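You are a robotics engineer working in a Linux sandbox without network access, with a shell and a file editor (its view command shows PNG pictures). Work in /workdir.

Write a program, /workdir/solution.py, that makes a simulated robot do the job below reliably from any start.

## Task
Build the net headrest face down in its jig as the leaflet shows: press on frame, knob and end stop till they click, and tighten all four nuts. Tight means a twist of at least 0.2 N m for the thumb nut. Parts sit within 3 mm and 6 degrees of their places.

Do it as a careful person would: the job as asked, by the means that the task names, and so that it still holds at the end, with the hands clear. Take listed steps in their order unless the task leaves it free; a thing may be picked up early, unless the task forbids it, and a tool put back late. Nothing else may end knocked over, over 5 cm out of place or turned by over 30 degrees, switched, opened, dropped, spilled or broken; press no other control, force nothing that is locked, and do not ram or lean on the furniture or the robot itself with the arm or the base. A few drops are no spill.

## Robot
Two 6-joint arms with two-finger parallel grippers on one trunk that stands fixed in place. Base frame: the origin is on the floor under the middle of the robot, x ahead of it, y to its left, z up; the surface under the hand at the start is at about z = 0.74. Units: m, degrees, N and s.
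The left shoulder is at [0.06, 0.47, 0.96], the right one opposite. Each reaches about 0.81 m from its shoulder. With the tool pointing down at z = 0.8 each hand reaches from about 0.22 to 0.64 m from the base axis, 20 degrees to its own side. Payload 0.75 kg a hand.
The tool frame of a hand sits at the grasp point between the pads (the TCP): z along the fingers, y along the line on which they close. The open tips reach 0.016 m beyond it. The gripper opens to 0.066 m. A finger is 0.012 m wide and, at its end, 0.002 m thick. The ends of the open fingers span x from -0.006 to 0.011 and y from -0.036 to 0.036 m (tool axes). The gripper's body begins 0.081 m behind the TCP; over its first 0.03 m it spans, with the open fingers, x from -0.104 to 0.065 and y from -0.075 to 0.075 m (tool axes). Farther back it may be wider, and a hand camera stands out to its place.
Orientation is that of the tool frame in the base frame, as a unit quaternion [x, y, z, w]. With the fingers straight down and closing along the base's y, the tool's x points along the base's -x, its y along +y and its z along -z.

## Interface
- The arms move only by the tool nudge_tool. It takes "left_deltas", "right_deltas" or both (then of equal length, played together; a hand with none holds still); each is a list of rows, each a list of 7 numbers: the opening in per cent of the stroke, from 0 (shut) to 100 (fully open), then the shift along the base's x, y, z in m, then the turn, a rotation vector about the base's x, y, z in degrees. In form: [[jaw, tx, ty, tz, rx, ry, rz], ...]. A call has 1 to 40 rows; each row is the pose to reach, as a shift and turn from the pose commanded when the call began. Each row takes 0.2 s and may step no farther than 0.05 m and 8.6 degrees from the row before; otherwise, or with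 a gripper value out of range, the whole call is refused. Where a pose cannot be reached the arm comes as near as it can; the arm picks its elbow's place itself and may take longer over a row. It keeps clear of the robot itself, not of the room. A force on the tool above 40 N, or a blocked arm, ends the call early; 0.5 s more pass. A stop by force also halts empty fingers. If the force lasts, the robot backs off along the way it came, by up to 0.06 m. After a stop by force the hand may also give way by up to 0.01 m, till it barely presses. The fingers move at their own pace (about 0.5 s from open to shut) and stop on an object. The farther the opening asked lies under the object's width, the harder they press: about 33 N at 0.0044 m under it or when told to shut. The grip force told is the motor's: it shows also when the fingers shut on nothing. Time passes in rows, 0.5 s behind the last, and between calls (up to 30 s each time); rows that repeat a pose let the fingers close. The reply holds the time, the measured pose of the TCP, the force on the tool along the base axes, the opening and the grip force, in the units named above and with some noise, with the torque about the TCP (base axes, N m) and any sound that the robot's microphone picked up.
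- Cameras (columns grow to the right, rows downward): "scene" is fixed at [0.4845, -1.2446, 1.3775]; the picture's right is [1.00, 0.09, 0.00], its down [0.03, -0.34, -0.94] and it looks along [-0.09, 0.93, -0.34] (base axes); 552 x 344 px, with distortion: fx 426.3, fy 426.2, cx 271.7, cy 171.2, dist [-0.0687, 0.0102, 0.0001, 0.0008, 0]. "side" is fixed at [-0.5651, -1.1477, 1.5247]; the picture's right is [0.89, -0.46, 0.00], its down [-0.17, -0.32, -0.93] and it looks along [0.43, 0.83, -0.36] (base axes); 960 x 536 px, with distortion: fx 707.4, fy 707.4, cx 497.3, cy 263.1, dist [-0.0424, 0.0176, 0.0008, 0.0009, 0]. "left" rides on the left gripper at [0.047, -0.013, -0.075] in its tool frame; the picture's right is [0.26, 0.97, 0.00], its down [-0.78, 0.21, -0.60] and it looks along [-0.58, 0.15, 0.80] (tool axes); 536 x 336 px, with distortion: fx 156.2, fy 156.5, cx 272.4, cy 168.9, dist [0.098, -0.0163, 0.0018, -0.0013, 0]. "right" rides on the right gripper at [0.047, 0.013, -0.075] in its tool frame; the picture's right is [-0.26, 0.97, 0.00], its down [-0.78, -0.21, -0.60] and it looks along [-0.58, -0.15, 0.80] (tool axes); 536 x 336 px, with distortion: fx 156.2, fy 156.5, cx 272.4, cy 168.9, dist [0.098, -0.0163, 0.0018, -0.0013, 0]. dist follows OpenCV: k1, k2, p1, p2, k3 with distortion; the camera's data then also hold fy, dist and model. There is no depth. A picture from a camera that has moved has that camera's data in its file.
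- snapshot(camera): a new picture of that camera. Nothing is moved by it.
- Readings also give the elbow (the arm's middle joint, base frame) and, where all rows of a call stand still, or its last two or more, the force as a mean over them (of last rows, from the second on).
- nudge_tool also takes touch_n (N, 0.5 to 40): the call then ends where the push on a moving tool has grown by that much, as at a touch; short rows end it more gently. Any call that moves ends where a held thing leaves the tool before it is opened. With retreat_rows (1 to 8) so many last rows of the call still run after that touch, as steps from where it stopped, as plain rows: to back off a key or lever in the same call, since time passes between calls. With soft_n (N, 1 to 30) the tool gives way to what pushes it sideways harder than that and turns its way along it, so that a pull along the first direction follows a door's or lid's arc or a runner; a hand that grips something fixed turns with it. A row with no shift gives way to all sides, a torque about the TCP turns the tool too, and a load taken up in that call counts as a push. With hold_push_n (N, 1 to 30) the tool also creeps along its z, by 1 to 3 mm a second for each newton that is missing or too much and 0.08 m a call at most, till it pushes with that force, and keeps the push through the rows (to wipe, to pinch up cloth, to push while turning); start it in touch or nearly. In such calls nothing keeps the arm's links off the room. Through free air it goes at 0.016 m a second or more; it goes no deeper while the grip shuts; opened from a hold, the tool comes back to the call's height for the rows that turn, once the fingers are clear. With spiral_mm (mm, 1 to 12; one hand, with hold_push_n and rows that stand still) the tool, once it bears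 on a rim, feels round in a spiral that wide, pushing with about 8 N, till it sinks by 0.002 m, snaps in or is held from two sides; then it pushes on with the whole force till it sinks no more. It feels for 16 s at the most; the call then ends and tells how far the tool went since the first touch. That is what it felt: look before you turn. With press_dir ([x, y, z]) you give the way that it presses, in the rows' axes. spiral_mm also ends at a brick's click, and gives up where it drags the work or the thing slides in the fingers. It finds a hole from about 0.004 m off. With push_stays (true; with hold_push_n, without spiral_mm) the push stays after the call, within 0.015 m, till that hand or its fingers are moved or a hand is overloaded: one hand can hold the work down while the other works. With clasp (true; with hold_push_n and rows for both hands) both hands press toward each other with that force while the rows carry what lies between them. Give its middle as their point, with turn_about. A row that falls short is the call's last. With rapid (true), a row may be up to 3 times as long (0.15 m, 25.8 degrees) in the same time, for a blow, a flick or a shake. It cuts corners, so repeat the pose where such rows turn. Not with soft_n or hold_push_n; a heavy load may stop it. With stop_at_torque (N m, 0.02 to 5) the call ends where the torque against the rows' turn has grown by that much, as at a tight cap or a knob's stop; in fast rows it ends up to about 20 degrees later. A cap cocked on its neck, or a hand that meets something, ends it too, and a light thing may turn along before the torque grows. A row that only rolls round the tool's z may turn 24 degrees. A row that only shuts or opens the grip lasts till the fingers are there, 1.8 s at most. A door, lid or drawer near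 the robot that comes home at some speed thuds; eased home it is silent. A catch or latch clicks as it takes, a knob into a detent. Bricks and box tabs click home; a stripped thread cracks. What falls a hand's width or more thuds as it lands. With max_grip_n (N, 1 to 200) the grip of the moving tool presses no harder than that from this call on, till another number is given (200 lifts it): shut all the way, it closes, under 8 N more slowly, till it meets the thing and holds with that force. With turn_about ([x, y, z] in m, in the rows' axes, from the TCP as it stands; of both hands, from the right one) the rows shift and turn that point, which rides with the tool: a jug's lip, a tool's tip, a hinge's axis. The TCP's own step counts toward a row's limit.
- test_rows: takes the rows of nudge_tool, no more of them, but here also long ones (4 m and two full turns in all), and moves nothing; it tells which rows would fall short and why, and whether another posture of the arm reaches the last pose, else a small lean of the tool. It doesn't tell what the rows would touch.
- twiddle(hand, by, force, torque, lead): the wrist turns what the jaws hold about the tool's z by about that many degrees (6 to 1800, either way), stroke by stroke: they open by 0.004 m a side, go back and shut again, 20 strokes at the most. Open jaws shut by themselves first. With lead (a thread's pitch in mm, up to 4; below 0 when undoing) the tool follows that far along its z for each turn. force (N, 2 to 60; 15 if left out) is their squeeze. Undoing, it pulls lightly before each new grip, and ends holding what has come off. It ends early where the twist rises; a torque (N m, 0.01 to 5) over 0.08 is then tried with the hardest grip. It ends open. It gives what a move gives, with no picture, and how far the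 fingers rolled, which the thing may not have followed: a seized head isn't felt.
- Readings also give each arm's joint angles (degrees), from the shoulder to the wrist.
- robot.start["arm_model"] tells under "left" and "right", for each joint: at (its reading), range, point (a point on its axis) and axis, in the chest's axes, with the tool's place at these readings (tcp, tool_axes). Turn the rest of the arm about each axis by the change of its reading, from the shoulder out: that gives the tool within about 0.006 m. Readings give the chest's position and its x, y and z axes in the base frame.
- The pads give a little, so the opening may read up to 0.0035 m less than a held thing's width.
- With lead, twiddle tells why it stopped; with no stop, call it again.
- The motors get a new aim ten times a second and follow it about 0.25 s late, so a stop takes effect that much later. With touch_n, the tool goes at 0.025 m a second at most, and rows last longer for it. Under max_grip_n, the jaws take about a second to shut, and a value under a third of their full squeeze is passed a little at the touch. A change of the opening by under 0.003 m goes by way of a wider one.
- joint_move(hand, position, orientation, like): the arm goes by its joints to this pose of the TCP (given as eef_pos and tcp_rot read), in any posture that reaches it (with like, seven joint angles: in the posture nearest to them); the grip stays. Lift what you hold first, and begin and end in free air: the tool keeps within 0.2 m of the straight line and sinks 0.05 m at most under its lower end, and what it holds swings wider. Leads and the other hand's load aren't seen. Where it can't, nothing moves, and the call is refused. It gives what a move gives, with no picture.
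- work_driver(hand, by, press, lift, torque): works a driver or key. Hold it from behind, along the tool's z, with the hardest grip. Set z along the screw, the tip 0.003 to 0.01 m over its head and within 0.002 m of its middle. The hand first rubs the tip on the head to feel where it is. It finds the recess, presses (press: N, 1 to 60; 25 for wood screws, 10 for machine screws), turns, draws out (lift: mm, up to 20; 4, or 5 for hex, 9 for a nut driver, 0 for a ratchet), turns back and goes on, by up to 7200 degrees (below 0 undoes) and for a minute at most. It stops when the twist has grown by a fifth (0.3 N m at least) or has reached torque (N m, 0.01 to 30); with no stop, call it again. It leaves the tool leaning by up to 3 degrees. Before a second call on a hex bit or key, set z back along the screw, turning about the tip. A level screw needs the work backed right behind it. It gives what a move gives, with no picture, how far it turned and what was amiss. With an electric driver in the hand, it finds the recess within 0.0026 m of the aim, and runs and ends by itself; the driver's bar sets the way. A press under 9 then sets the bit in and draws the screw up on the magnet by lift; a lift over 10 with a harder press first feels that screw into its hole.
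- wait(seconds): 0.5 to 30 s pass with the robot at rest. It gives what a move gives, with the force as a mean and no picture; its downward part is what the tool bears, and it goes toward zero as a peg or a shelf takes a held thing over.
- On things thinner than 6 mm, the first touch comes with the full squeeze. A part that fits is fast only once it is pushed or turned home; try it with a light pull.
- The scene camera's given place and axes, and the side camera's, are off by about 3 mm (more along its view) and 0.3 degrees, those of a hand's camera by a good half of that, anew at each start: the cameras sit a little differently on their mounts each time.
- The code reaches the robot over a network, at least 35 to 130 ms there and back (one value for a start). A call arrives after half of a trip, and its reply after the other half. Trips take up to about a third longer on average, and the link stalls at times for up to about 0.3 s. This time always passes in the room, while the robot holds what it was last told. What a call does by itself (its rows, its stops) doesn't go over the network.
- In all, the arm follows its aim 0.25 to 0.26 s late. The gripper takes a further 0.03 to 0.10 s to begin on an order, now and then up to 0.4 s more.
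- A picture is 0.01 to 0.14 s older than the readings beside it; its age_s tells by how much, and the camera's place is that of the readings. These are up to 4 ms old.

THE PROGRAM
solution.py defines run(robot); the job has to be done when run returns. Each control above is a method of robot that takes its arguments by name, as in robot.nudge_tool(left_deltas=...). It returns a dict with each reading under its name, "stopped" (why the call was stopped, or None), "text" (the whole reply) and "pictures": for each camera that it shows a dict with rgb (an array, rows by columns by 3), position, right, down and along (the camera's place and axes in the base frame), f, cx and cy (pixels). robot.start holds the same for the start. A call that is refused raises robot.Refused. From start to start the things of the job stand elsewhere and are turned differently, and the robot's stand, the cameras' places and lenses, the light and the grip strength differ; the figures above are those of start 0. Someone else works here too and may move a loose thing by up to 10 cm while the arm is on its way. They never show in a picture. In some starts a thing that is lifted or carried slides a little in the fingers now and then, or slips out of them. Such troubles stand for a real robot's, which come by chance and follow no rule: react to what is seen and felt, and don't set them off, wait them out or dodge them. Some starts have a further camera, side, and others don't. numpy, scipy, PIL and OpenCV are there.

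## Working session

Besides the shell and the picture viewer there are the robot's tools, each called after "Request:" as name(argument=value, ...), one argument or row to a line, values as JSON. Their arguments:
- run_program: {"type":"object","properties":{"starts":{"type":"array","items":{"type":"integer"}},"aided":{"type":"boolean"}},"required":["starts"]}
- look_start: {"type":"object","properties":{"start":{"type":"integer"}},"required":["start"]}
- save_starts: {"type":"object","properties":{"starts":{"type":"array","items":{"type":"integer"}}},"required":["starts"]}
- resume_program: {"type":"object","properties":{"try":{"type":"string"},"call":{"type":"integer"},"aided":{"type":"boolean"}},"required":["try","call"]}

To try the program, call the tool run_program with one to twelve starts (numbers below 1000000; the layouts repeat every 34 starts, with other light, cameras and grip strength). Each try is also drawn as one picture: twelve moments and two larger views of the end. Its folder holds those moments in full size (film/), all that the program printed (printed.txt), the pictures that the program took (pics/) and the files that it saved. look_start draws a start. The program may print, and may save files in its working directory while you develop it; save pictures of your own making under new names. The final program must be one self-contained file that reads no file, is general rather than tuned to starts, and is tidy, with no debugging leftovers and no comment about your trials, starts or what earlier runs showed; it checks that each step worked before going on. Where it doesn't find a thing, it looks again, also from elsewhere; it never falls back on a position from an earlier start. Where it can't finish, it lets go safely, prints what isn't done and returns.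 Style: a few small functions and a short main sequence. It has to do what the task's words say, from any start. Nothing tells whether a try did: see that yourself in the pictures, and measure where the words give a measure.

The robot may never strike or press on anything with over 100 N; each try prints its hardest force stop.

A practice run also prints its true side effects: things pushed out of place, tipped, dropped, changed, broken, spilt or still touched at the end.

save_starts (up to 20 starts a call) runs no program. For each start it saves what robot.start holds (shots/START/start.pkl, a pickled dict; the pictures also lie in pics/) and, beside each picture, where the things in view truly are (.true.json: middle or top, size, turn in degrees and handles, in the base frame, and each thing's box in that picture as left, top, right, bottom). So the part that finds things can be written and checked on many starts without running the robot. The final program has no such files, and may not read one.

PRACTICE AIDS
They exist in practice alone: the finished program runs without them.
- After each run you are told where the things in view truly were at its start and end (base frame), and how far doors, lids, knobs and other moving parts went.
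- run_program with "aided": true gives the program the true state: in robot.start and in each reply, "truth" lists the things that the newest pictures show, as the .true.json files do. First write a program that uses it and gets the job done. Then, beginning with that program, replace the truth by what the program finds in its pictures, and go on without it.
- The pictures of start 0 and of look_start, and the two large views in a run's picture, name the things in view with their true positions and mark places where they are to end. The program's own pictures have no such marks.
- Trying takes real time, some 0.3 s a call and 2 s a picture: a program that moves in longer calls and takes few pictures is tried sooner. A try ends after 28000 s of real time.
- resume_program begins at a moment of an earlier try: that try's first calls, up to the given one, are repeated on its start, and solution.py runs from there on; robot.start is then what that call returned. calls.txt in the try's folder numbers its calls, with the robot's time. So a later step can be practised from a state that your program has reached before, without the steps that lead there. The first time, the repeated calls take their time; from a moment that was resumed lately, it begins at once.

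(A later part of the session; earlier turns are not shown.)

```bash
cd /workdir/dev/src; cat c_vision.py d_kinematics.py e_arm.py g_cell.py
```

```text
# ---------------------------------------------------------------- pictures

def values_at(image, pixels):
    pixels = np.rint(pixels).astype(int)
    return image[pixels[..., 1].clip(0, image.shape[0] - 1), pixels[..., 0].clip(0, image.shape[1] - 1)]


class View:
    """A hand camera's picture, the camera's pose and the pixels that the fingers leave free."""

    def __init__(self, picture, pose):
        self.rgb = np.asarray(picture["rgb"], np.float32)
        self.focal = np.array([picture["f"], picture.get("fy", picture["f"])])
        self.centre = np.array([picture["cx"], picture["cy"]])
        self.lens = np.array(picture.get("dist", np.zeros(5)), float)
        self.pose = pose
        self.free = np.zeros(self.rgb.shape[:2], np.uint8)
        self.free[4:-3, 3:-3] = 1

    def project(self, points):
        seen = apply(inv(self.pose), points)
        depth = np.maximum(seen[..., 2], 1e-3)
        x, y = seen[..., 0] / depth, seen[..., 1] / depth
        r2 = np.minimum(x * x + y * y, 5.0)
        k1, k2, p1, p2 = self.lens[:4]
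        gain = 1 + k1 * r2 + k2 * r2 * r2 + 2 * (p1 * y + p2 * x).clip(-0.02, 0.02)
        return np.stack([x * gain + p2 * r2, y * gain + p1 * r2], -1).clip(-9, 9) * self.focal + self.centre

    def colours(self, pixels):
        return cv2.remap(self.rgb, pixels.astype(np.float32), None, cv2.INTER_LINEAR,
                         borderMode=cv2.BORDER_REPLICATE)

    def table_colour(self):
        colours = self.rgb[self.free > 0]
        red, green, blue = colours.T
        bluish = (blue - red > 0.04 * (blue + red + 20)) & (blue > green) & (red > 0.3 * np.percentile(red, 95))
        return np.median(colours[bluish] if bluish.any() else colours, axis=0)

    def shows(self, pixels):
        return values_at(self.free, pixels) > 0

    def region(self, points, margin=5):
        """The pixels within the convex hull of some points."""
        polygon = cv2.convexHull(np.rint(self.project(points)).astype(np.int32))
        return cv2.polylines(cv2.fillConvexPoly(np.zeros_like(self.free), polygon, 1), [polygon], True, 1, margin) > 0

    def outline(self, shape, pose, others=()):
        """The samples of a body's edges that should show in this picture."""
        eye, edges = self.pose[:3, 3], shape.edges.copy()
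        rays = unit(apply(inv(pose), eye) - edges[:, :3])
        first, second = (rays * edges[:, 6:9]).sum(1), (rays * edges[:, 9:12]).sum(1)
        lighter = (edges[:, 6:9] - edges[:, 9:12]) @ pose[2, :3]
        crease = (first > 0.15) & (second > 0.15) & (np.abs(lighter) > 0.55)
        edges[crease & (lighter > 0), 6:9] *= -1
        edges[crease & (lighter < 0), 9:12] *= -1
        edges[crease, 13] = LIGHT
        edges[first < 0, 6:12] = np.roll(edges[first < 0, 6:12], 3, axis=1)
        rows = moved_edges(pose, edges[((first * second < 0) | crease) & (shape.edges[:, 13] != UNSEEN)])
        rows = rows[self.shows(self.project(rows[:, :3]))]
        for other, place in [(shape, pose), *others]:
            back = inv(place)
            rows = rows[~other.hides(apply(back, rows[:, :3]), apply(back, eye))]
        return rows


class Edges:
    """What a picture shows across each sample of an expected outline."""

    def __init__(self, view, rows, reach):
        self.view, self.points, self.reach = view, rows[:, :3], reach
        self.pixels = view.project(self.points)
        along = view.project(self.points + 0.1 * rows[:, 3:6]) - self.pixels
        outward = view.project(self.points + 0.1 * (rows[:, 6:9] + rows[:, 9:12])) - self.pixels
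        self.weight = np.minimum(np.linalg.norm(along, axis=1) * 10 * rows[:, 12] / 3, 1)
        along = unit(along)
        self.normal = along @ [[0, -1], [1, 0]]
        self.normal *= np.sign((self.normal * outward).sum(1, keepdims=True))
        steps = np.arange(-reach - 2, reach + 3)
        line = self.pixels[:, None] + steps[:, None] * self.normal[:, None]
        colour = sum(view.colours(line + k * along[:, None]) for k in (-1, 0, 1)) / 3
        change = colour[:, 2:] - colour[:, :-2]
        slope = np.linalg.norm(change, axis=2)
        before, here, after = slope[:, :-2], slope[:, 1:-1], slope[:, 2:]
        peak = (here > before) & (here >= after) & view.shows(line[:, 2:-2])
        self.offset = steps[2:-2] + peak * 0.5 * (after - before) / (np.abs(2 * here - before - after) + 1e-6)
        relative = (change / (colour[:, 2:] + colour[:, :-2] + 30))[:, 1:-1]
        tint = TINTS[rows[:, 13].astype(int), (rows[:, 8] > 0.5).astype(int)]
        contrast = np.where(tint.any(1, keepdims=True), -(relative * tint[:, None]).sum(2),
                            np.abs(relative).max(2)).clip(0)
        self.strength = peak * contrast ** 2 / (cv2.dilate(peak * contrast, np.ones((1, 7))) ** 2 + 0.03 ** 2)
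        self.inside = colour[:, reach]

    def jacobian(self, pivot):
        local = apply(inv(pivot), self.points)
        moved = np.stack([apply(pivot @ from_twist(0.02 * step), local) for step in np.eye(6)])
        return ((self.view.project(moved) - self.pixels) * self.normal).sum(2).T / 0.02

    def match(self, expected, blur):
        """For each sample, how well an edge lies near the expected offset, and where."""
        votes = self.strength * np.exp(-0.5 * ((self.offset - expected[:, None]) / blur) ** 2)
        total = votes.sum(1)
        return total, (votes * self.offset).sum(1) / (total + 1e-9)

    def rate(self, jacobian, twists):
        """How much of the outline would lie on edges after each twist."""
        response = cv2.GaussianBlur(self.strength, (11, 1), 1 + self.reach / 12) * (2.5 + self.reach / 5)
        response = np.pad(np.minimum(response, 1), ((0, 0), (1, 1)))
        some = slice(None, None, 1 + len(response) // 300)
        index = (jacobian[some] @ twists.T + self.reach + 1.5).clip(0, 2 * self.reach + 2).astype(int)
        return self.weight[some] @ np.take_along_axis(response[some], index, 1) / self.weight[some].sum()


GUESSES = np.random.default_rng(0).normal(size=(1500, 6)) * np.linspace(0, 1.1, 1500)[:, None] ** 0.5


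def fit(views, body, pivot, doubt, others=(), reach=8):
    """Moves a body, by about doubt round pivot, till its outlines lie on the pictures' edges.

    Returns the move, the share of the outlines that was found, and the information gained at pivot.
    """
    doubt = np.diag(np.square(doubt)) if np.ndim(doubt) == 1 else doubt
    prior, twist, move = inv(doubt), np.zeros(6), np.eye(4)
    for stage, blurs in enumerate(((1 + reach / 6,) * 3 + (1.5, 1.5), (1.5, 1.2, 1, 0.8), (0.8, 0.7, 0.7))):
        outlines = [(view, view.outline(body[0], move @ body[1], others)) for view in views]
        seen = [Edges(view, rows, (reach, min(reach, 5), 3)[stage]) for view, rows in outlines if len(rows) > 5]
        if not seen:
            return np.eye(4), 0.0, np.zeros((6, 6))
        jacobians, step = [edges.jacobian(move @ pivot) for edges in seen], np.zeros(6)
        if not stage:
            twists = GUESSES @ np.linalg.cholesky(doubt).T
            rates = np.mean([edges.rate(jacobian, twists) for edges, jacobian in zip(seen, jacobians)], axis=0)
            step = twists[np.argmax(rates - 0.004 * (GUESSES ** 2).sum(1))]
        jacobian, lengths = np.vstack(jacobians), np.hstack([edges.weight for edges in seen])
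        for blur in blurs:
            found, offset = np.hstack([edges.match(each @ step, blur) for edges, each in zip(seen, jacobians)])
            weight = lengths * found / (found + 0.2) / blur ** 2
            weight /= 1 + weight.sum() / 300
            information = jacobian.T @ (jacobian * weight[:, None])
            step = np.linalg.solve(information + prior, jacobian.T @ (weight * offset) - prior @ twist)
        twist = to_twist(from_twist(twist) @ from_twist(step))
        move = pivot @ from_twist(twist) @ inv(pivot)
    return move, np.average(np.minimum(found, 1), weights=lengths + 1e-9), information


# ---------------------------------------------------------------- kinematics

SHOULDERS = {"left": shift(60, 470, 960), "right": shift(60, -470, 960)}
SENSES = {"left": np.array([-1, 1, 1, -1, 1, -1]), "right": np.ones(6)}
MOUNTS = {"left": from_twist([47.14, -12.52, -75, -31.18, -24.0, 72.39]),
          "right": from_twist([47.14, 12.52, -75, -25.7, -33.41, 100.83])}
ELBOW, FOREARM, TOOL = (59.55, 0, 300.0), 300.0, 199.8
AXES = (2, 1, 1, 2, 1, 2)
LOWEST, HIGHEST = np.array([-120, -60, 25, -140, 12, -172]), np.array([120, 68, 160, 140, 122, 172])


def links(hand, joints):
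    """The poses of the six links; the last is the tool's."""
    steps = (SHOULDERS[hand], np.eye(4), shift(*ELBOW), shift(z=FOREARM), np.eye(4), shift(z=TOOL))
    pose, poses = np.eye(4), []
    for step, axis, angle in zip(steps, AXES, joints):
        pose = pose @ step @ turn("xyz"[axis], angle)
        poses.append(pose)
    return np.array(poses)


def joints_for(hand, tools):
    """Joint angles for tool poses in the base frame; beyond its reach the arm is stretched toward them."""
    x, y, z = np.moveaxis(tools[..., :3, 3] - TOOL * tools[..., :3, 2] - SHOULDERS[hand][:3, 3], -1, 0)
    upper, crank = np.linalg.norm(ELBOW), np.arctan2(ELBOW[0], ELBOW[2])
    bend = np.arccos(np.clip((x * x + y * y + z * z - upper ** 2 - FOREARM ** 2) / (2 * upper * FOREARM), -1, 1))
    lean = np.arctan2(np.hypot(x, y), z) - np.arctan2(FOREARM * np.sin(bend), upper + FOREARM * np.cos(bend))
    arm = np.degrees([np.arctan2(y, x), lean - crank, bend + crank])
    rest = turn("y", -arm[1] - arm[2]) @ turn("z", -arm[0]) @ tools
    wrist = np.degrees([np.arctan2(rest[..., 1, 2], rest[..., 0, 2]), np.arccos(rest[..., 2, 2].clip(-1, 1)),
                        np.arctan2(rest[..., 2, 1], -rest[..., 2, 0])])
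    return np.stack([*arm, *wrist], -1)


def joint_room(joints):
    """How far the joints are from the nearest end of their useful ranges."""
    return np.minimum(joints - LOWEST, HIGHEST - joints).min(-1)


def turn_slopes(poses, axes, frame):
    """How frame moves, in its own axes, for a degree round an axis of each pose."""
    seen = inv(frame) @ poses
    axes = seen[range(len(axes)), :3, axes]
    return np.c_[np.radians(np.cross(seen[:, :3, 3], axes)), axes].T


def weight_torques(poses):
    """Roughly the torque, in N m, that the arm's weight puts on each joint."""
    torques = np.zeros(6)
    for mass, link, centre in ((0.8, 1, (20, 0, 200)), (0.75, 2, (0, 0, 190)), (1.0, 5, (5, 0, -110))):
        lever = apply(poses[link], centre) - poses[:, :3, 3]
        axes = poses[range(6), :3, AXES]
        torques[:link + 1] += (0.0098 * mass * (lever[:, 0] * axes[:, 1] - lever[:, 1] * axes[:, 0]))[:link + 1]
    return torques


class Calibration:
    """The jig's place and each arm's joint offsets, sag and camera seat, from sightings of the jig."""

    ARM_GUESS = np.r_[np.zeros(6), 0, 0.03, 0.1, 0.2, 0, 0, np.zeros(6)]
    ARM_SPREAD = np.r_[1, 1, 0.7, 3, 2, 3, 0.01, 0.08, 0.1, 0.3, 0.3, 0.01, 1.2, 1.2, 1.2, 0.2, 0.2, 0.2]
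    PLAY = np.array([0.3, 0.3, 0.3, 0.06, 0.06, 0.06])
    SLOTS = {"left": slice(3, 21), "right": slice(21, 39)}

    def __init__(self):
        self.guess = np.r_[550, 0, 0, self.ARM_GUESS, self.ARM_GUESS]
        self.spread = np.r_[30, 30, 0.1, self.ARM_SPREAD, self.ARM_SPREAD]
        self.values, self.covariance = self.guess.copy(), np.diag(self.spread ** 2)
        self.sightings = []

    def jig(self):
        return shift(*self.values[:2], TABLE) @ turn("z", self.values[2])

    def move_jig(self, by):
        self.guess[:2] += by
        self.values[:2] += by

    def deviation(self, hand, joints):
        values = self.values[self.SLOTS[hand]]
        return values[:6] + values[6:12] * weight_torques(links(hand, joints))

    def tool(self, hand, joints):
        return inv(self.jig()) @ links(hand, joints + self.deviation(hand, joints))[-1]

    def joints(self, hand, tool):
        joints = joints_for(hand, self.jig() @ tool)
        return joints - self.deviation(hand, joints - self.deviation(hand, joints))

    def room(self, hand, tools):
        return joint_room(joints_for(hand, self.jig() @ tools) - self.values[self.SLOTS[hand]][:6])

    def mount(self, hand):
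        return MOUNTS[hand] @ from_twist(self.values[self.SLOTS[hand]][12:])

    def camera(self, hand, joints):
        """The camera's pose, and how it moves against the jig with each of the values."""
        poses = links(hand, joints + self.deviation(hand, joints))
        camera = poses[-1] @ self.mount(hand)
        turns = turn_slopes(np.vstack([poses, [self.jig()]]), AXES + (2,), camera)
        slopes = np.zeros((6, len(self.values)))
        slopes[:3, :2], slopes[:, 2] = -camera[:2, :3].T, -turns[:, 6]
        slopes[:, self.SLOTS[hand]] = np.c_[turns[:, :6], turns[:, :6] * weight_torques(poses), np.eye(6)]
        return inv(self.jig()) @ camera, slopes

    def doubt(self, hand, joints):
        """Covariance of the camera's pose against the jig."""
        slopes = self.camera(hand, joints)[1]
        return slopes @ self.covariance @ slopes.T + np.diag(self.PLAY ** 2)

    def learn(self, hand, joints, camera, information):
        weight = inv(inv(information + 1e-6 * np.eye(6)) + np.diag(self.PLAY ** 2))
        self.sightings.append((hand, joints, camera, weight))
        for _ in range(3 if len(self.sightings) < 12 else 1):
            matrix, vector = np.diag(self.spread ** -2), (self.guess - self.values) / self.spread ** 2
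            for hand, joints, seen, weight in self.sightings:
                camera, slopes = self.camera(hand, joints)
                error = to_twist(inv(camera) @ seen)
                pull = slopes.T @ weight / (1 + error @ weight @ error / 20)
                matrix, vector = matrix + pull @ slopes, vector + pull @ error
            self.covariance = inv(matrix)
            self.values = self.values + self.covariance @ vector


# ---------------------------------------------------------------- arms

STROKE = 66.3
PARKED = np.array([0.0, -35, 125, 0, 80, 0])
LIMITS = LOWEST - [0, 0, 8, 9, 5, 2.5], HIGHEST + [0, 1.5, 9, 9, 3.5, 2.5]


class Trouble(Exception):
    """A step that didn't work."""


def told_camera(picture):
    pose = shift(*np.multiply(picture["position"], 1000))
    pose[:3, :3] = np.transpose([picture["right"], picture["down"], picture["along"]])
    return pose


def offset(start, end):
    """The shift and the turn, along fixed axes, that lead from one pose to another."""
    return np.r_[(end - start)[:3, 3], to_twist(end @ inv(start))[3:]]


def between(start, end, shares):
    way = offset(start, end)
    poses = np.array([from_twist(share * way) @ start for share in shares])
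    poses[:, :3, 3] = start[:3, 3] + np.outer(shares, way[:3])
    return poses


def steps_to(start, end, length, angle=8.0):
    way = offset(start, end)
    count = 1 + int(max(np.linalg.norm(way[:3]) / length, np.linalg.norm(way[3:]) / angle))
    return between(start, end, np.arange(1, count + 1) / count)


class Arm:
    """An arm whose commands lead its soft joints by their sag and friction."""

    SAG = np.array([(0.015, -0.09, -0.145, 0.01, -0.035, 0), (0, -0.125, -0.07, -0.1, -0.23, 0)])
    FRICTION = np.array([(0.135, 0.17, 0.415, 0.14, 0.185, 0.095), (0, 0.075, -0.01, 0, -0.05, 0)])

    def __init__(self, robot, hand, calibration):
        self.robot, self.hand, self.calibration = robot, hand, calibration
        self.held, self.grip, self.jaws, self.trim = None, None, STROKE, np.zeros(6)
        self.anchor, self.clicks = None, 0
        self.read(robot.start)
        camera, tool = told_camera(self.picture()), links(hand, self.joints)[-1]
        self.camera_shift = shift(*(tool @ MOUNTS[hand] - camera)[:3, 3])
        self.camera_seat = inv(self.camera_shift @ camera) @ tool
        self.take_aim()

    def read(self, reply):
        joints = np.delete(reply[f"{self.hand}_joint angles"], 2) * SENSES[self.hand]
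        told = shift(*np.multiply(reply[f"{self.hand}_eef_pos"], 1000))
        told[:3, :3] = Rotation.from_quat(reply[f"{self.hand}_tcp_rot"]).as_matrix()
        poses = links(self.hand, joints)
        slopes = turn_slopes(poses, AXES, poses[-1])
        self.set_joints(joints + np.linalg.solve(slopes.T @ slopes + np.eye(6),
                                                 slopes.T @ to_twist(inv(poses[-1]) @ told)))
        self.opening, self.reply = 1000 * reply[f"{self.hand}_width"], reply
        self.clicks += "snap" in reply["text"]

    def set_joints(self, joints):
        self.joints = joints
        if self.held:
            self.held.pose = self.tool() @ inv(self.grip)

    def tool(self):
        return self.calibration.tool(self.hand, self.joints)

    def picture(self):
        return self.robot.snapshot(camera=self.hand)["pictures"][self.hand]

    def view(self):
        picture = self.picture()
        self.set_joints(joints_for(self.hand, self.camera_shift @ told_camera(picture) @ self.camera_seat))
        view = View(picture, self.tool() @ self.calibration.mount(self.hand))
        for points, side in itertools.product((FINGER, KNUCKLE), BOTH):
            view.free[view.region(apply(self.tool(), (points + [0, self.opening / 2, 0]) * [1, side, 1]))] = 0
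        return view

    def command(self, joints, sense):
        """The pose to ask for so that the joints, turning in the given senses, come to these angles."""
        torques = weight_torques(links(self.hand, joints))
        lead = self.SAG[0] + self.SAG[1] * torques + sense * (self.FRICTION[0] + self.FRICTION[1] * abs(torques))
        joints = joints + lead + self.trim
        return links(self.hand, joints.clip(*LIMITS))[-1]

    def take_aim(self):
        """Makes the commanded pose a known one, without going anywhere."""
        self.aim = self.command(self.joints, 0)
        self.read(self.robot.joint_move(
            hand=self.hand, position=(self.aim[:3, 3] / 1000).tolist(), like=self.reply[f"{self.hand}_joint angles"],
            orientation=Rotation.from_matrix(self.aim[:3, :3]).as_quat().tolist()))

    def send(self, aims, **options):
        aims = np.vstack([steps_to(a, b, 49, 8.5) for a, b in zip([self.aim, *aims], aims)])
        for first in range(0, len(aims), 40):
            rows = [[min(100 * self.jaws / STROKE, 100), *offset(self.aim, aim) / [1000, 1000, 1000, 1, 1, 1]]
                    for aim in aims[first:first + 40]]
            self.read(self.robot.nudge_tool(**{f"{self.hand}_deltas": np.array(rows).tolist()}, **options))
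            self.aim = aims[first + len(rows) - 1]
            if self.reply["stopped"] or "out of reach" in self.reply["text"]:
                why = self.reply["stopped"]
                self.take_aim()
                if options:
                    return False
                raise Trouble(f"the {self.hand} arm was held up ({why})")
        return True

    def follow(self, path, learn=False, **options):
        """Runs through joint postures, easing in to the last; learn trims later commands by what it is missed by."""
        sense, aims = np.zeros(6), [self.aim]
        for before, joints in zip([self.joints, *path], path):
            sense = (sense + (joints - before) / 0.06).clip(-1, 1)
            aims.append(self.command(joints, sense))
        arrived = self.send([*aims[1:-1], *between(*aims[-2:], (0.55, 0.87, 1, 1))], **options)
        if arrived and learn:
            self.trim += 0.4 * (path[-1] - self.joints).clip(-1.5, 1.5)
        return arrived

    def glide(self, *tools, step=12.0, learn=False, short=0.3, **options):
        """Moves the tool along straight lines, by step in each row, unless a joint would fall short by much."""
        poses = np.vstack([steps_to(a, b, step, 7.6) for a, b in zip([self.tool(), *tools], tools)])
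        path = np.array([self.calibration.joints(self.hand, pose) for pose in poses])
        if np.abs(path - path.clip(*LIMITS)).max() > short:
            raise Trouble(f"the {self.hand} arm doesn't reach")
        return self.follow(path, learn, **options)

    def set_jaws(self, opening):
        self.jaws = opening
        self.send([self.command(self.joints, 0)] * 3)


# ---------------------------------------------------------------- the work cell

class Part:
    def __init__(self, kind, pose):
        self.kind, self.pose, self.seat = kind, pose, None

    def body(self):
        return self.kind.shape, self.pose

    def middle(self):
        return apply(self.pose, self.kind.middle)

    def fallen(self):
        """Whether the part lies otherwise than flat and right way up on the table."""
        return np.abs(self.pose[2] - self.kind.rest[2]).max() > 1e-3

    def distance(self, shape, pose):
        return shape.distance(apply(inv(pose) @ self.pose, self.kind.balls[:, :3])).min()


class Cell:
    """The arms and what is known of the jig and the parts."""

    def __init__(self, robot):
        self.calibration, self.parts = Calibration(), []
        self.jig, self.leaflet = Part(JIG, np.eye(4)), shift(150)
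        self.last_seen = None
        self.arms = {hand: Arm(robot, hand, self.calibration) for hand in SHOULDERS}

    def bodies(self, *without):
        return [part.body() for part in (self.jig, *self.parts) if part not in without]

    def loose(self, kind=None):
        return [part for part in self.parts if not part.seat and kind in (None, part.kind)]

    def forget(self, part):
        self.parts.remove(part)
        self.last_seen = part.middle()[:2]

    def missing(self):
        return [kind for kind in KINDS if sum(part.kind is kind for part in self.parts) < kind.count]

    def fitted(self, kind):
        return next(part for part in (self.jig, *self.parts) if part.kind is kind)

    def seated(self, seat):
        return next(part for part in self.parts if part.seat is seat)

    def obstacles(self, *without):
        return self.bodies(*without) + [(LEAFLET, self.leaflet), (STAND, inv(self.calibration.jig()))]

    def park(self, arm):
        if np.abs(arm.joints - PARKED).max() > 5:
            arm.follow(plan_path(self, arm, PARKED))

    def travel(self, arm, tool):
        """Brings the tool down to a pose from above, with the other arm out of the way."""
        for other in self.arms.values():
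            if other is not arm:
                self.park(other)
        above, there = (self.calibration.joints(arm.hand, shift(z=z) @ tool).clip(LOWEST, HIGHEST) for z in (10, 0))
        arm.follow(plan_path(self, arm, above) + [there], learn=True)

    def look(self, arm, view=None):
        """Takes a picture, and improves the calibration by what it shows of the jig."""
        view, doubt = view or arm.view(), self.calibration.doubt(arm.hand, arm.joints)
        reach = int(np.clip(3 + 8 * np.sqrt(np.trace(doubt[3:, 3:])), 4, 30))
        move, share, information = fit([view], self.jig.body(), view.pose,
                                       2 * doubt + np.diag([1, 1, 1, 0.1, 0.1, 0.1]), self.bodies(self.jig), reach)
        if share > 0.55:
            self.calibration.learn(arm.hand, arm.joints, inv(move) @ view.pose, information)
            view.pose = arm.tool() @ self.calibration.mount(arm.hand)
            arm.set_joints(arm.joints)
        return view

    def locate(self, views, part, doubt, pivot=None, reach=8):
        """Where the pictures show a part, and the share of its outline that they show there."""
        pivot = shift(*part.middle()) if pivot is None else pivot
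        move, share, _ = fit(views, part.body(), pivot, doubt, self.bodies(part), reach)
        return move @ part.pose, share
```

```bash
cd /workdir/dev/src; cat f_plan.py h_survey.py
```

```text
# ---------------------------------------------------------------- planning

TILTS, ROLLS = np.arange(-56, 57, 8.0), (-14, -8, 0, 8, 14)
SPARES = ((20, 0), (11, 0.7))
DETOUR, TIPPED = 4.0, 40.0
SIDES = [turn(axis, 90 * j) for axis in "xy" for j in BOTH]
SWING, NUT_JAWS = 7.5, 37.0


def clearance(poses, balls, bodies, enough=10.0):
    """For each pose of the balls, their least distance from the bodies and the table, up to enough."""
    centres = apply(poses, balls[:, :3])
    radii = np.broadcast_to(balls[:, 3], centres.shape[:-1])
    gaps = np.minimum(centres[..., 2] - radii, enough)
    corners = list(itertools.product(*zip(centres.reshape(-1, 3).min(0), centres.reshape(-1, 3).max(0))))
    for shape, pose in bodies:
        box, margin = apply(inv(pose), corners), radii.max() + enough
        if (box.min(0) < shape.high + margin).all() and (box.max(0) > shape.low - margin).all():
            local = apply(inv(pose), centres)
            near = np.maximum(shape.low - local, local - shape.high).max(-1) - radii < gaps
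            gaps[near] = np.minimum(gaps[near], shape.distance(local[near]) - radii[near])
    return gaps.min(-1)


def padded_gripper(opening):
    """The gripper's balls, with more room to spare the farther they are from the fingertips."""
    balls = gripper_balls(opening)
    balls[:, 3] += (16 - balls[:, 2]).clip(0, 100) * 0.05
    return balls


def grip_pose(x, y, z, top, yaw, width, roll):
    """The tool's poses on a part for all the tilts, with the lowest corner of the fingertips at the height z."""
    opening = width * np.cos(np.radians(roll)) + (top - z) * np.sin(np.radians(abs(roll)))
    lean = turn("x", roll) @ turn("y", 180 - TILTS) @ inv(shift(*PAD))
    tips = apply(lean, TIPS - [0, np.sign(roll) * opening / 2, 0])
    aside = -np.sign(roll) * width / 2 - tips[..., 1].mean(-1)
    return shift(x, y) @ turn("z", yaw) @ shift(0, aside, z - tips[..., 2].min(-1)) @ lean, opening


@functools.cache
def grips_of(kind):
    """The tool poses, openings and costs of all the ways to hold a kind of part."""
    poses, openings, costs = [], [], []
    flips, rolls = (0,) if 180 in kind.twins else HALF_TURN, (0,) if kind.twins == ROUND else ROLLS
    for (x, y, z, top, yaw, width, cost), flip, roll in itertools.product(kind.grips, flips, rolls):
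        if top - z - width * np.tan(np.radians(abs(roll))) > 2:
            grips, opening = grip_pose(x, y, z, top, yaw + flip, width, roll)
            fits = clearance(shift(z=100) @ grips, padded_gripper(opening + 12), [(kind.shape, shift(z=100))]) > 0
            leaning = ((TILTS + 8) / 30) ** 2 + (TILTS.clip(16) / 16 - 1) ** 2 / 2 + abs(roll) / 2
            poses += list(grips[fits])
            openings += [opening] * fits.sum()
            costs += list(cost + leaning[fits])
    return np.array(poses), np.array(openings), np.array(costs)


@functools.cache
def side_grips_of(kind):
    """The same for grips from all sides, for a part that has fallen over."""
    poses, openings, costs = [], [], []
    length = kind.size * (kind.size == kind.size.max()) * (kind.size > 60)
    closings = [np.eye(4), ACROSS] + [turn("z", 90)] * (kind.twins != ROUND)
    for closing, angle, flip, back, share in itertools.product(
            closings, range(0, 360, 15), (0,) if 180 in kind.twins else HALF_TURN, (-2, 2.5, 5.5),
            (-0.3, 0, 0.3) if length.any() else (0,)):
        pose = (shift(*kind.middle + share * length) @ closing @ turn("y", angle) @ turn("z", flip)
                @ inv(shift(*PAD) @ shift(z=back)))
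        x, y, z = (apply(inv(pose), kind.shape.skin[0]) - TIPS.mean(0)).T
        y = y[(z < -0.5) & (np.abs(x) < 7.5 - 0.3 * z)]
        if len(y) > 9 and np.ptp(y) < 48:
            pose = pose @ shift(y=(y.max() + y.min()) / 2)
            if clearance(shift(z=300) @ pose, padded_gripper(np.ptp(y) + 12), [(kind.shape, shift(z=300))]) > 0:
                poses.append(pose)
                openings.append(round(np.ptp(y)))
                costs.append(((back + 2) / 5) ** 2 + 8 * abs(share))
    return np.array(poses), np.array(openings), np.array(costs)


def reach_costs(cell, hand, tools):
    room = np.minimum(*(cell.calibration.room(hand, shift(z=z) @ tools) for z in (-3, 30)))
    return np.where(room > 0, (tilt_of(-tools) / 60) ** 4 + 1.5 * (1 - room / 15).clip(0) ** 2 + 10 * (1 - room / 6).clip(0) ** 2, np.inf)


def grip_costs(cell, hand, kind, ways, pose, bodies, spare, lowest=0.0):
    """For each twin and grip, what it costs to come down on a part at pose with jaws that are wider by spare."""
    grips, widths, _ = ways(kind)
    tools = (pose @ turn("z", kind.twins))[:, None] @ grips
    costs = reach_costs(cell, hand, tools)
    for width in set(widths):
        some = np.isfinite(costs) & (widths == width)
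        if some.any():
            gap = clearance(shift(z=[lowest, lowest + 12, 32]) @ tools[some][:, None],
                            padded_gripper(min(width + spare, STROKE)), bodies, 4).min(-1)
            costs[some] += np.where(gap > 0, 1.5 * (1 - gap / 4) ** 2, np.inf)
    return costs


class Plan:
    """A way for one hand to take a part from one pose to another."""

    def __init__(self, cell, hand, part, start, goal, sunk=0.0):
        kind, ways = part.kind, grips_of if max(tilt_of(start), tilt_of(goal)) < TIPPED else side_grips_of
        (grips, widths, costs), bodies = ways(kind), cell.obstacles(part)
        take = np.array([grip_costs(cell, hand, kind, ways, start, bodies, spare) + extra for spare, extra in SPARES])
        put = grip_costs(cell, hand, kind, ways, goal, bodies, 6, sunk)
        self.take_costs, self.put_costs = costs + take.min((0, 1)), costs + put.min(0)
        k = np.argmin(self.take_costs + put.min(0))
        spare, twin = np.unravel_index(take[..., k].argmin(), take.shape[:2])
        self.hand, self.part, self.cost = hand, part, self.take_costs[k] + put[:, k].min()
        self.grip, self.width, self.opening = grips[k], widths[k], min(widths[k] + SPARES[spare][0], STROKE)
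        self.start = start @ turn("z", kind.twins[twin])
        self.goal = goal @ turn("z", kind.twins[put[:, k].argmin()])


def cheapest(plans):
    return min(plans, key=lambda plan: plan.cost)


def plan_carry(cell, *what):
    return cheapest(Plan(cell, hand, *what) for hand in SHOULDERS)


def table_spots(kind, rest):
    """Some poses in which a kind of part could rest on the table, and the points that it would cover there."""
    x, y, yaw = np.random.default_rng(0).uniform((-280, -480, 0), (90, 480, 360), (4000, 3)).T
    spots = shift(x, y) @ turn("z", yaw) @ rest
    covered = apply(spots, kind.balls[:, :3])[..., :2]
    on_table = ((covered > (-291, -570)) & (covered < (290, 570))).all((1, 2))
    return spots[on_table], covered[on_table]


def room_beside(covered, shape, pose):
    """For each set of points on the table, their least distance from a body."""
    x, y = np.mgrid[-300:300:5, -600:600:5]
    gaps = shape.distance(apply(inv(pose), [np.dstack([x, y, np.full(x.shape, z)]) for z in (3, 25)])).min(0)
    cells = np.rint((covered + [300, 600]) / 5).astype(int)
    return gaps[cells[..., 0], cells[..., 1]].min(1)


def free_spots(cell, part, rest, reserved=()):
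    """Poses in which a part could rest clear of everything, and what their lack of room costs."""
    spots, covered = table_spots(part.kind, rest)
    room = np.min([room_beside(covered, *body) for body in [*cell.obstacles(part), *reserved]], axis=0)
    return spots[room > 12], (1 - room[room > 12] / 35).clip(0) * 2 + (-230 - spots[room > 12, 0, 3]).clip(0) / 40


def spot_costs(cell, plans, spots):
    """Roughly what it costs to lay a part on each spot and to take it on from there."""
    kind = plans[0].part.kind

    def reach(hand, costs):
        some = np.argsort(costs)[:2 + 16 // len(kind.twins)]
        some = some[np.isfinite(costs[some])]
        tools = spots[:, None, None] @ (turn("z", kind.twins)[:, None] @ grips_of(kind)[0][some])
        return np.min(reach_costs(cell, hand, tools) + costs[some], axis=(1, 2), initial=np.inf)

    return (np.min([reach(plan.hand, plan.take_costs) for plan in plans], axis=0) / 3
            + np.min([reach(plan.hand, plan.put_costs) for plan in plans], axis=0))


def plan_stopover(cell, part, seat, limit=np.inf, reserved=()):
    """A carry to the free spot from which the part is best taken to its seat, if that costs less than limit."""
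    plans, best = [Plan(cell, hand, part, part.pose, seat.place(), seat.sunk) for hand in SHOULDERS], None
    spots, cramped = free_spots(cell, part, part.kind.rest, reserved)
    guesses = spot_costs(cell, plans, spots) + cramped
    for k in np.argsort(guesses)[:8]:
        if guesses[k] + 0.5 < limit:
            first = plan_carry(cell, part, part.pose, spots[k])
            cost = max(first.cost / 3, first.cost - 6) + plan_carry(cell, part, spots[k], seat.place(), seat.sunk).cost + cramped[k]
            if cost < limit:
                best, limit = first, cost
    return best


def plan_removal(cell, part, *reserved):
    """A carry to a spot where a part can wait for its turn."""
    return plan_stopover(cell, part, seat_of(part.kind), reserved=[(OVERHANG, np.eye(4)), *reserved])


def shut_in(cell, seat):
    """The loose parts that could hardly be taken any more once a seat is filled."""
    def cost(part, bodies):
        return min((grips_of(part.kind)[2] + grip_costs(cell, hand, part.kind, grips_of, part.pose, bodies, 16)).min()
                   for hand in SHOULDERS)

    fixed = cell.obstacles(*cell.loose())
    return [part for part in cell.loose() if part.kind is not seat.kind
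            and part.distance(seat.kind.shape, seat.place()) < 170
            and cost(part, [*fixed, (seat.kind.shape, seat.place())]) > cost(part, fixed) + DETOUR]


def plan_room(cell, part, spot, needed):
    """A carry that takes away the nearest of the other parts within the needed distance of this one at a spot."""
    gaps = {other: other.distance(part.kind.shape, spot) for other in cell.loose() if other is not part}
    moves = (plan_removal(cell, other, (part.kind.shape, spot))
             for other in sorted(gaps, key=gaps.get) if gaps[other] < needed)
    return next(filter(None, moves), None)


def plan_clearing(cell, part, plans):
    """A carry that makes room to grip a part, or else at a spot where it could change hands."""
    if np.isinf([plan.take_costs for plan in plans]).all():
        return plan_room(cell, part, part.pose, 120)
    spots, covered = table_spots(part.kind, part.kind.rest)
    free = np.min([room_beside(covered, *body) for body in cell.obstacles(*cell.loose())], axis=0) > 15
    crowd = sum(room_beside(covered[free], *other.body()) < 20 for other in cell.loose() if other is not part)
    return plan_room(cell, part, spots[free][np.argmin(spot_costs(cell, plans, spots[free]) + DETOUR * crowd)], 20)


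def plan_righting(cell, part):
    """A carry that lays a fallen part in the open, as nearly right way up as one hand can turn it."""
    kind, options = part.kind, []
    rests = [(kind.rest, 0)]
    if tilt_of(part.pose) > TIPPED:
        rests += [(kind.laid(side), 10 + abs(side[2, :3] @ kind.size) / 15) for side in SIDES]
        rests += [(kind.laid(turn("x", 180)), 35)]
    for rest, extra in rests:
        if extra < min((cost for cost, _ in options), default=np.inf):
            spots, costs = free_spots(cell, part, rest, [(OVERHANG, np.eye(4))])
            for hand in SHOULDERS:
                away = (cell.calibration.jig() @ spots - SHOULDERS[hand])[:, :2, 3]
                remote = 2 * costs + ((np.linalg.norm(away, axis=1) - 390) / 70) ** 2
                for k in np.argsort(remote)[:6]:
                    plan = Plan(cell, hand, part, part.pose, spots[k])
                    options.append((plan.cost + remote[k] + extra, plan))
                    if np.isinf(plan.take_costs).all():
                        break
    cost, plan = min(options, key=lambda option: option[0])
    return plan if cost < np.inf else None


def plan_laying(cell, arm):
    """A spot nearby where the hand can lay its part down, the way it holds it."""
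    part = arm.held
    rests = [part.kind.rest, *(part.kind.laid(side) for side in (*SIDES, turn("x", 180)))]
    spots, costs = free_spots(cell, part, max(rests, key=lambda rest: rest[2, :3] @ part.pose[2, :3]))
    costs += reach_costs(cell, arm.hand, spots @ arm.grip) + np.linalg.norm((spots - part.pose)[:, :2, 3], axis=1) / 150
    some = np.argsort(costs)[:200]
    gaps = clearance(spots[some] @ arm.grip, padded_gripper(arm.opening + 10), cell.obstacles(part))
    return spots[some[np.argmin(costs[some] - gaps)]]


def plan_next(cell, seat, detours_left):
    """The next carry toward filling a seat, and whether it is the last."""
    for part in filter(Part.fallen, cell.loose()):
        if plan := plan_righting(cell, part) or plan_room(cell, part, part.pose, 60):
            return plan, False
    for part in shut_in(cell, seat) if detours_left else ():
        if plan := plan_removal(cell, part):
            return plan, False
    plans = {part: [Plan(cell, hand, part, part.pose, seat.place(), seat.sunk) for hand in SHOULDERS]
             for part in cell.loose(seat.kind)}
    direct = cheapest(sum(plans.values(), []))
    limit = direct.cost - DETOUR
    best = min(plan.put_costs.min() for plan in plans[direct.part])
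    if detours_left and limit > best:
        detours = [plan_stopover(cell, part, seat, limit) for part in plans]
        if limit > best + 2 * DETOUR and not any(detours):
            detours = [plan_clearing(cell, direct.part, plans[direct.part])]
        if any(detours):
            return cheapest(filter(None, detours)), False
    if np.isinf(limit):
        raise Trouble(f"no hand gets a grip on the {seat.kind.name}")
    return direct, True


def plan_strokes(cell, nut, place):
    """The hand, and the tool's poses, for a long clockwise stroke round a nut's axis."""
    grips, _, costs = grips_of(NUT)
    tools, options = (place @ turn("z", -np.arange(0, 360, SWING)))[:, None] @ grips, []
    gaps = clearance(tools, padded_gripper(NUT_JAWS), cell.obstacles(nut), 4)
    for hand in SHOULDERS:
        worst = cost = costs + reach_costs(cell, hand, tools) + np.where(gaps > 1, (1 - gaps / 4) ** 2, np.inf)
        for steps in range(1, 25):
            worst = np.maximum(worst, np.roll(cost, -steps, 0))
            first, k = np.unravel_index(worst.argmin(), worst.shape)
            options.append((worst[first, k] + 60 / steps, hand, np.roll(tools[:, k], -first, 0)[:steps + 1]))
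    return min(options, key=lambda option: option[0])[1:]


def plan_path(cell, arm, goal):
    """Joint postures that lead the arm, and what it holds, to the goal posture with room to spare."""
    calibration, hand = cell.calibration, arm.hand
    balls = padded_gripper(max(arm.opening, arm.jaws))
    if arm.held:
        own = arm.held.kind.balls
        balls = np.vstack([balls, np.c_[apply(inv(arm.grip), own[:, :3]), own[:, 3]]])
    ends, bodies = [calibration.tool(hand, joints) for joints in (arm.joints, goal)], cell.obstacles(arm.held)
    lowest = [(apply(tool, balls[:, :3])[:, 2] - balls[:, 3]).min() for tool in ends]
    best, best_gap = None, -np.inf
    for height, fold in ((40, 0), (85, 0), (115, 0), (145, 0), (115, 12), (145, 12), (145, 25), (145, 40)):
        up, down = ([calibration.joints(hand, shift(z=lift) @ tool).clip(LOWEST, HIGHEST)
                     for lift in np.linspace(0, height - low, 2 + int(height - low) // 35)[1:]] if low < height else []
                    for tool, low in zip(ends, lowest))
        first, last = [arm.joints, *up][-1], [goal, *down][-1]
        turned = np.abs(last - first)
        shares = np.linspace(0, 1, 3 + int(max(turned[:3].max() / 4, turned.max() / 8, fold / 4)))[1:, None]
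        swing = first + shares * (last - first) + np.sin(np.pi * shares) * fold * np.array([0, -1, 1.2, 0, -0.2, 0])
        swing = swing.clip(LOWEST, HIGHEST)
        gaps = clearance(np.array([calibration.tool(hand, joints) for joints in (first, *swing)]), balls, bodies, 20)
        gap = gaps[1:-1].min() - gaps[[0, -1]].min().clip(12)
        if gap > best_gap + 1:
            best, best_gap = [*up, *swing[:-1], *down[::-1], goal], gap
        if gap > -1:
            break
    return best


# ---------------------------------------------------------------- finding things

GRAIN = 2.0
ASIDES = (0, 0), (-60, 50), (-60, -50)
TABLE_AXES = np.arange(-310, 230, GRAIN), np.arange(-610, 610, GRAIN)


def level_grid(x, y, z=0.0):
    return np.stack(np.broadcast_arrays(x[:, None], y, z), -1).astype(float)


def correlate(image, template):
    return cv2.filter2D(image.astype(np.float32), -1, template.astype(np.float32), borderType=cv2.BORDER_CONSTANT)


def spot_jig(view):
    """How well a patch of wood on the blue table matches the jig, and where it is."""
    steps = np.arange(-600, 601, 5.0)
    grid = level_grid(steps, steps, 9.0)
    pixels = view.project(grid)
    red, _, blue = np.moveaxis(view.colours(pixels), -1, 0)
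    warmth = view.shows(pixels) * ((red - blue) / (red + blue + 20) * 10).clip(-1, 1)
    gap = JIG.shape.distance(grid[70:-70, 70:-70])
    ring = (gap > 0) & (gap < 30)
    scores = correlate(warmth, (gap < 0) / (gap < 0).sum() - ring / ring.sum())
    return scores.max(), grid.reshape(-1, 3)[scores.argmax(), :2]


def top_view(views, grid):
    """Lightness, warmth and redness against the table's own at the points of a grid, and how well each is seen."""
    total, weights = 0, 1e-6
    for view in views:
        rays, pixels = view.pose[:3, 3] - grid, view.project(grid)
        weight = view.shows(pixels) * unit(rays)[..., 2] ** 6 * 270 ** 2 / (rays ** 2).sum(-1)
        total, weights = total + view.colours(pixels) / view.table_colour * weight[..., None], weights + weight
    tones = np.log((total + 1e-6) / weights[..., None] + 0.01)
    return tones @ [(1 / 3, 1, 1), (1 / 3, 0, -2), (1 / 3, -1, 1)], weights


def likeness(tones, ranges):
    low, high = np.transpose(ranges)
    return (0.5 + np.minimum(tones - low, high - tones) / [0.2, 0.07, 0.15]).min(-1).clip(0, 1)


@functools.cache
def footprint(kind):
    """A template that is positive on the part, seen from above, and negative round it."""
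    steps = np.arange(0, np.linalg.norm(kind.shape.high[:2] - kind.middle[:2]) + 12, GRAIN)
    steps = np.r_[-steps[:0:-1], steps]
    covered = np.any([kind.shape.distance(level_grid(steps + kind.middle[0], steps + kind.middle[1], z)) < 0
                      for z in np.arange(2, kind.shape.high[2], 5)], axis=0)
    gap = GRAIN * cv2.distanceTransform(np.uint8(~covered), cv2.DIST_L2, 5)
    ring = (gap / 2 - 1.5).clip(0, 1) * (gap < 9)
    return covered / covered.sum() - ring / ring.sum()


def matches(views, kind):
    """The places where the table best shows a kind's colour and footprint, as (score, pose)."""
    grid, template = level_grid(*TABLE_AXES, kind.look.height), footprint(kind)
    like = likeness(top_view(views, grid)[0], kind.look.tones) * (JIG.shape.distance(level_grid(*TABLE_AXES, 5)) > 3)
    yaws, middle = np.arange(0, 360 / len(kind.twins), min(20, 900 / len(template))), (len(template) // 2,) * 2
    scores = np.array([correlate(like, cv2.warpAffine(template, cv2.getRotationMatrix2D(middle, yaw, 1), None))
                       for yaw in yaws])
    best = scores.max(0)
    for _ in range(kind.count + 5):
        i, j = np.unravel_index(best.argmax(), best.shape)
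        if best[i, j] > 0.3:
            place = shift(*grid[i, j, :2]) @ turn("z", yaws[scores[:, i, j].argmax()])
            yield best[i, j], place @ shift(*-kind.middle[:2]) @ kind.rest
        cv2.circle(best, (int(j), int(i)), len(template) // 3 + 3, 0, -1)


def lying(kind, pose):
    """The pose flat on the table that is nearest to the given one."""
    flat = turn("z", yaw_of(pose)) @ kind.rest
    return shift(*(apply(pose, kind.middle) - apply(flat, kind.middle))[:2]) @ flat


def best_views(views, part):
    def worth(view):
        shown = view.shows(view.project(apply(part.pose, part.kind.balls[:, :3]))).mean()
        return shown ** 2 / np.linalg.norm(view.pose[:3, 3] - apply(part.pose, part.kind.middle))

    return [view for view in sorted(views, key=worth)[:-4:-1] if worth(view) >= 0.5 * max(map(worth, views))]


def turned_round(views, part):
    """Whether the light marks that tell a part's ends apart show at the wrong end."""
    if not len(part.kind.look.marks):
        return False
    tones, weights = top_view(views, apply(part.pose @ turn("z", HALF_TURN), part.kind.look.marks))
    note('ends', part.kind.name, np.average(tones[0, :, 0] - tones[1, :, 0], weights=weights.min(0)))
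    return np.average(tones[0, :, 0] - tones[1, :, 0], weights=weights.min(0)) < 0


def examine(cell, views, part):
    """Improves a loose part's pose from the pictures that show it best; returns how well its outline fits."""
    shares = []
    for view in best_views(views, part)[::-1]:
        pose, share = cell.locate(view, part, [3, 3, 0.3, 0.2, 0.2, 5], reach=6)
        shares.append(share)
        if share > 0.45:
            part.pose = lying(part.kind, pose)
    if turned_round([view], part):
        part.pose = part.pose @ turn("z", 180)
    return np.mean(shares)


def recognise(cell, views, sure):
    """Adds the missing parts that the pictures show with a score above sure, and returns the doubtful ones."""
    def fits_in(part):
        return part.kind in cell.missing() and all(
            min(other.distance(*part.body()), part.distance(*other.body())) > 1 for other in cell.parts)

    found = [(score, Part(kind, pose)) for kind in cell.missing() for score, pose in matches(views, kind)]
    scores = {part: score + examine(cell, views, part) for score, part in found if fits_in(part)}
    ranking = sorted(scores, key=scores.get, reverse=True)
    for part in ranking:
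        if scores[part] > sure and fits_in(part):
            note('found', part.kind.name, scores[part], part.pose[:2, 3], yaw_of(part.pose))
            cell.parts.append(part)
    return [part for part in ranking if scores[part] > 0.7 and fits_in(part)]


def find_leaflet(views, otherwise):
    """The pose of the leaflet's lower edge: the line beyond the jig where the table's blue gives way to paper."""
    poses = (shift(*np.mgrid[110:215:3, -45:46:15])[..., None, :, :] @ turn("z", range(-14, 15, 2))).reshape(-1, 4, 4)
    before, beyond = (likeness(top_view(views, apply(poses, [(x, y, 0) for y in range(-200, 201, 20)]))[0], PALE)
                      for x in (-5, 5))
    note('leaflet', (beyond - before).mean(1).max(), to_twist(poses[(beyond - before).mean(1).argmax()]))
    steps = (beyond - before).mean(1)
    return poses[steps.argmax()] if steps.max() > 0.3 else otherwise


def viewpoints(cell, hand, target, distances):
    """Free tool poses from which the camera sees a point of the table above its fingers."""
    sights = apply(MOUNTS[hand], np.outer(distances, unit(np.array([0, -0.55, 1]))))
    leans = turn("z", np.arange(0, 360, 20))[:, None] @ turn("y", np.arange(130, 231, 12.5))
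    tools = (shift(*target) @ leans[:, :, None] @ shift(*-sights.T)).reshape(-1, 4, 4)
    tools = tools[cell.calibration.room(hand, tools) > 5]
    if len(tools):
        tools = tools[clearance(tools, padded_gripper(4), cell.obstacles(), 50) > 49]
    return tools


def look_at(cell, target, distance=270, aside=(0, 0)):
    """A picture of a point of the table, taken from about aside of straight above it."""
    options = []
    for hand, arm in cell.arms.items():
        for tool in viewpoints(cell, hand, target, distance + np.array([0, 40, 80, 140])):
            away = (tool @ MOUNTS[hand])[:3, 3] - [*np.add(target, aside), distance]
            swing = np.abs(joints_for(hand, cell.calibration.jig() @ tool) - arm.joints).max()
            options.append((np.linalg.norm(away) + swing / 3, arm, tool))
    if not options:
        raise Trouble("a place can't be looked at")
    _, arm, tool = min(options, key=lambda option: option[0])
    arm.jaws = 4
    cell.travel(arm, tool)
    return cell.look(arm)


def find_jig(cell):
    for waist in (None, 35, 55, 15):
        sightings = []
        for arm in cell.arms.values():
            if waist:
                arm.follow(plan_path(cell, arm, PARKED + [waist * SENSES[arm.hand][0], 10, -20, 0, -10, 0]))
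            sightings.append(spot_jig(arm.view()))
        score, place = max(sightings, key=lambda sighting: sighting[0])
        note('jig', sightings)
        if score > 0.85:
            return cell.calibration.move_jig(place)
    raise Trouble("the jig isn't to be seen")


def calibrate(cell, arm):
    """Looks at the jig from the poses that tell most about the arm's errors."""
    calibration, hand = cell.calibration, arm.hand

    def worth(tool):
        joints = calibration.joints(hand, tool)
        far = np.linalg.norm((tool @ MOUNTS[hand])[:3, 3] - [-60, 0, 200 if seen else 290])
        doubt = np.log(np.linalg.det(calibration.doubt(hand, joints))) if seen else 0
        return doubt - np.abs(joints - arm.joints).max() / 80 - (far / 110) ** 2

    seen, arm.jaws = 0, 4
    for target in itertools.islice(itertools.cycle(((-70, 0), (-60, 70), (-60, -70))), 16):
        cell.travel(arm, max(viewpoints(cell, hand, target, (220, 290, 370) if seen else (290, 370)), key=worth))
        view = arm.view()
        if not seen:
            view.pose = shift(*-spot_jig(view)[1]) @ view.pose
        cell.look(arm, view)
        seen = sum(sighting[0] == hand for sighting in calibration.sightings)
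        if seen == 7:
            return
    raise Trouble(f"the {hand} camera doesn't make out the jig")


def survey(cell, aside):
    """Pictures of the whole table."""
    targets = ((-210, 70), (-200, 250), (-190, 440), (40, 440), (60, 240), (100, 60))
    views = [look_at(cell, (x, y * j), aside=aside) for j in BOTH for x, y in targets]
    grid = level_grid(np.arange(-270, 131, 20), np.arange(-520, 521, 20))
    for aside in ASIDES:
        seen = top_view(views, grid)[1] + (JIG.shape.distance(grid) < 5)
        if seen.min() < 0.1:
            views.append(look_at(cell, grid.reshape(-1, 3)[seen.argmin(), :2], aside=aside))
    cell.leaflet = find_leaflet(views, cell.leaflet)
    return views


def identify(cell, views):
    """Adds the missing parts that the pictures show, after a closer look at those that they leave in doubt."""
    for part in recognise(cell, views, 1.35)[:5]:
        if part.kind in cell.missing():
            middle, distance = apply(part.pose, part.kind.middle)[:2], 150 + np.abs(part.kind.balls).max()
            recognise(cell, [look_at(cell, middle, distance, (0, 40 * j)) for j in BOTH], 1.15)


def search(cell, kind):
    """Looks for a part where one was last seen, then all over the table from several sides."""
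    if cell.last_seen is not None:
        identify(cell, [look_at(cell, np.clip(cell.last_seen + [0, 60 * j], (-230, -480), (60, 480))) for j in BOTH])
    for aside in ASIDES:
        if not cell.loose(kind):
            views = survey(cell, aside)
            cell.parts = [part for part in cell.parts if part.seat]
            identify(cell, views)
    if not cell.loose(kind):
        raise Trouble(f"no {kind.name} is to be seen")
```

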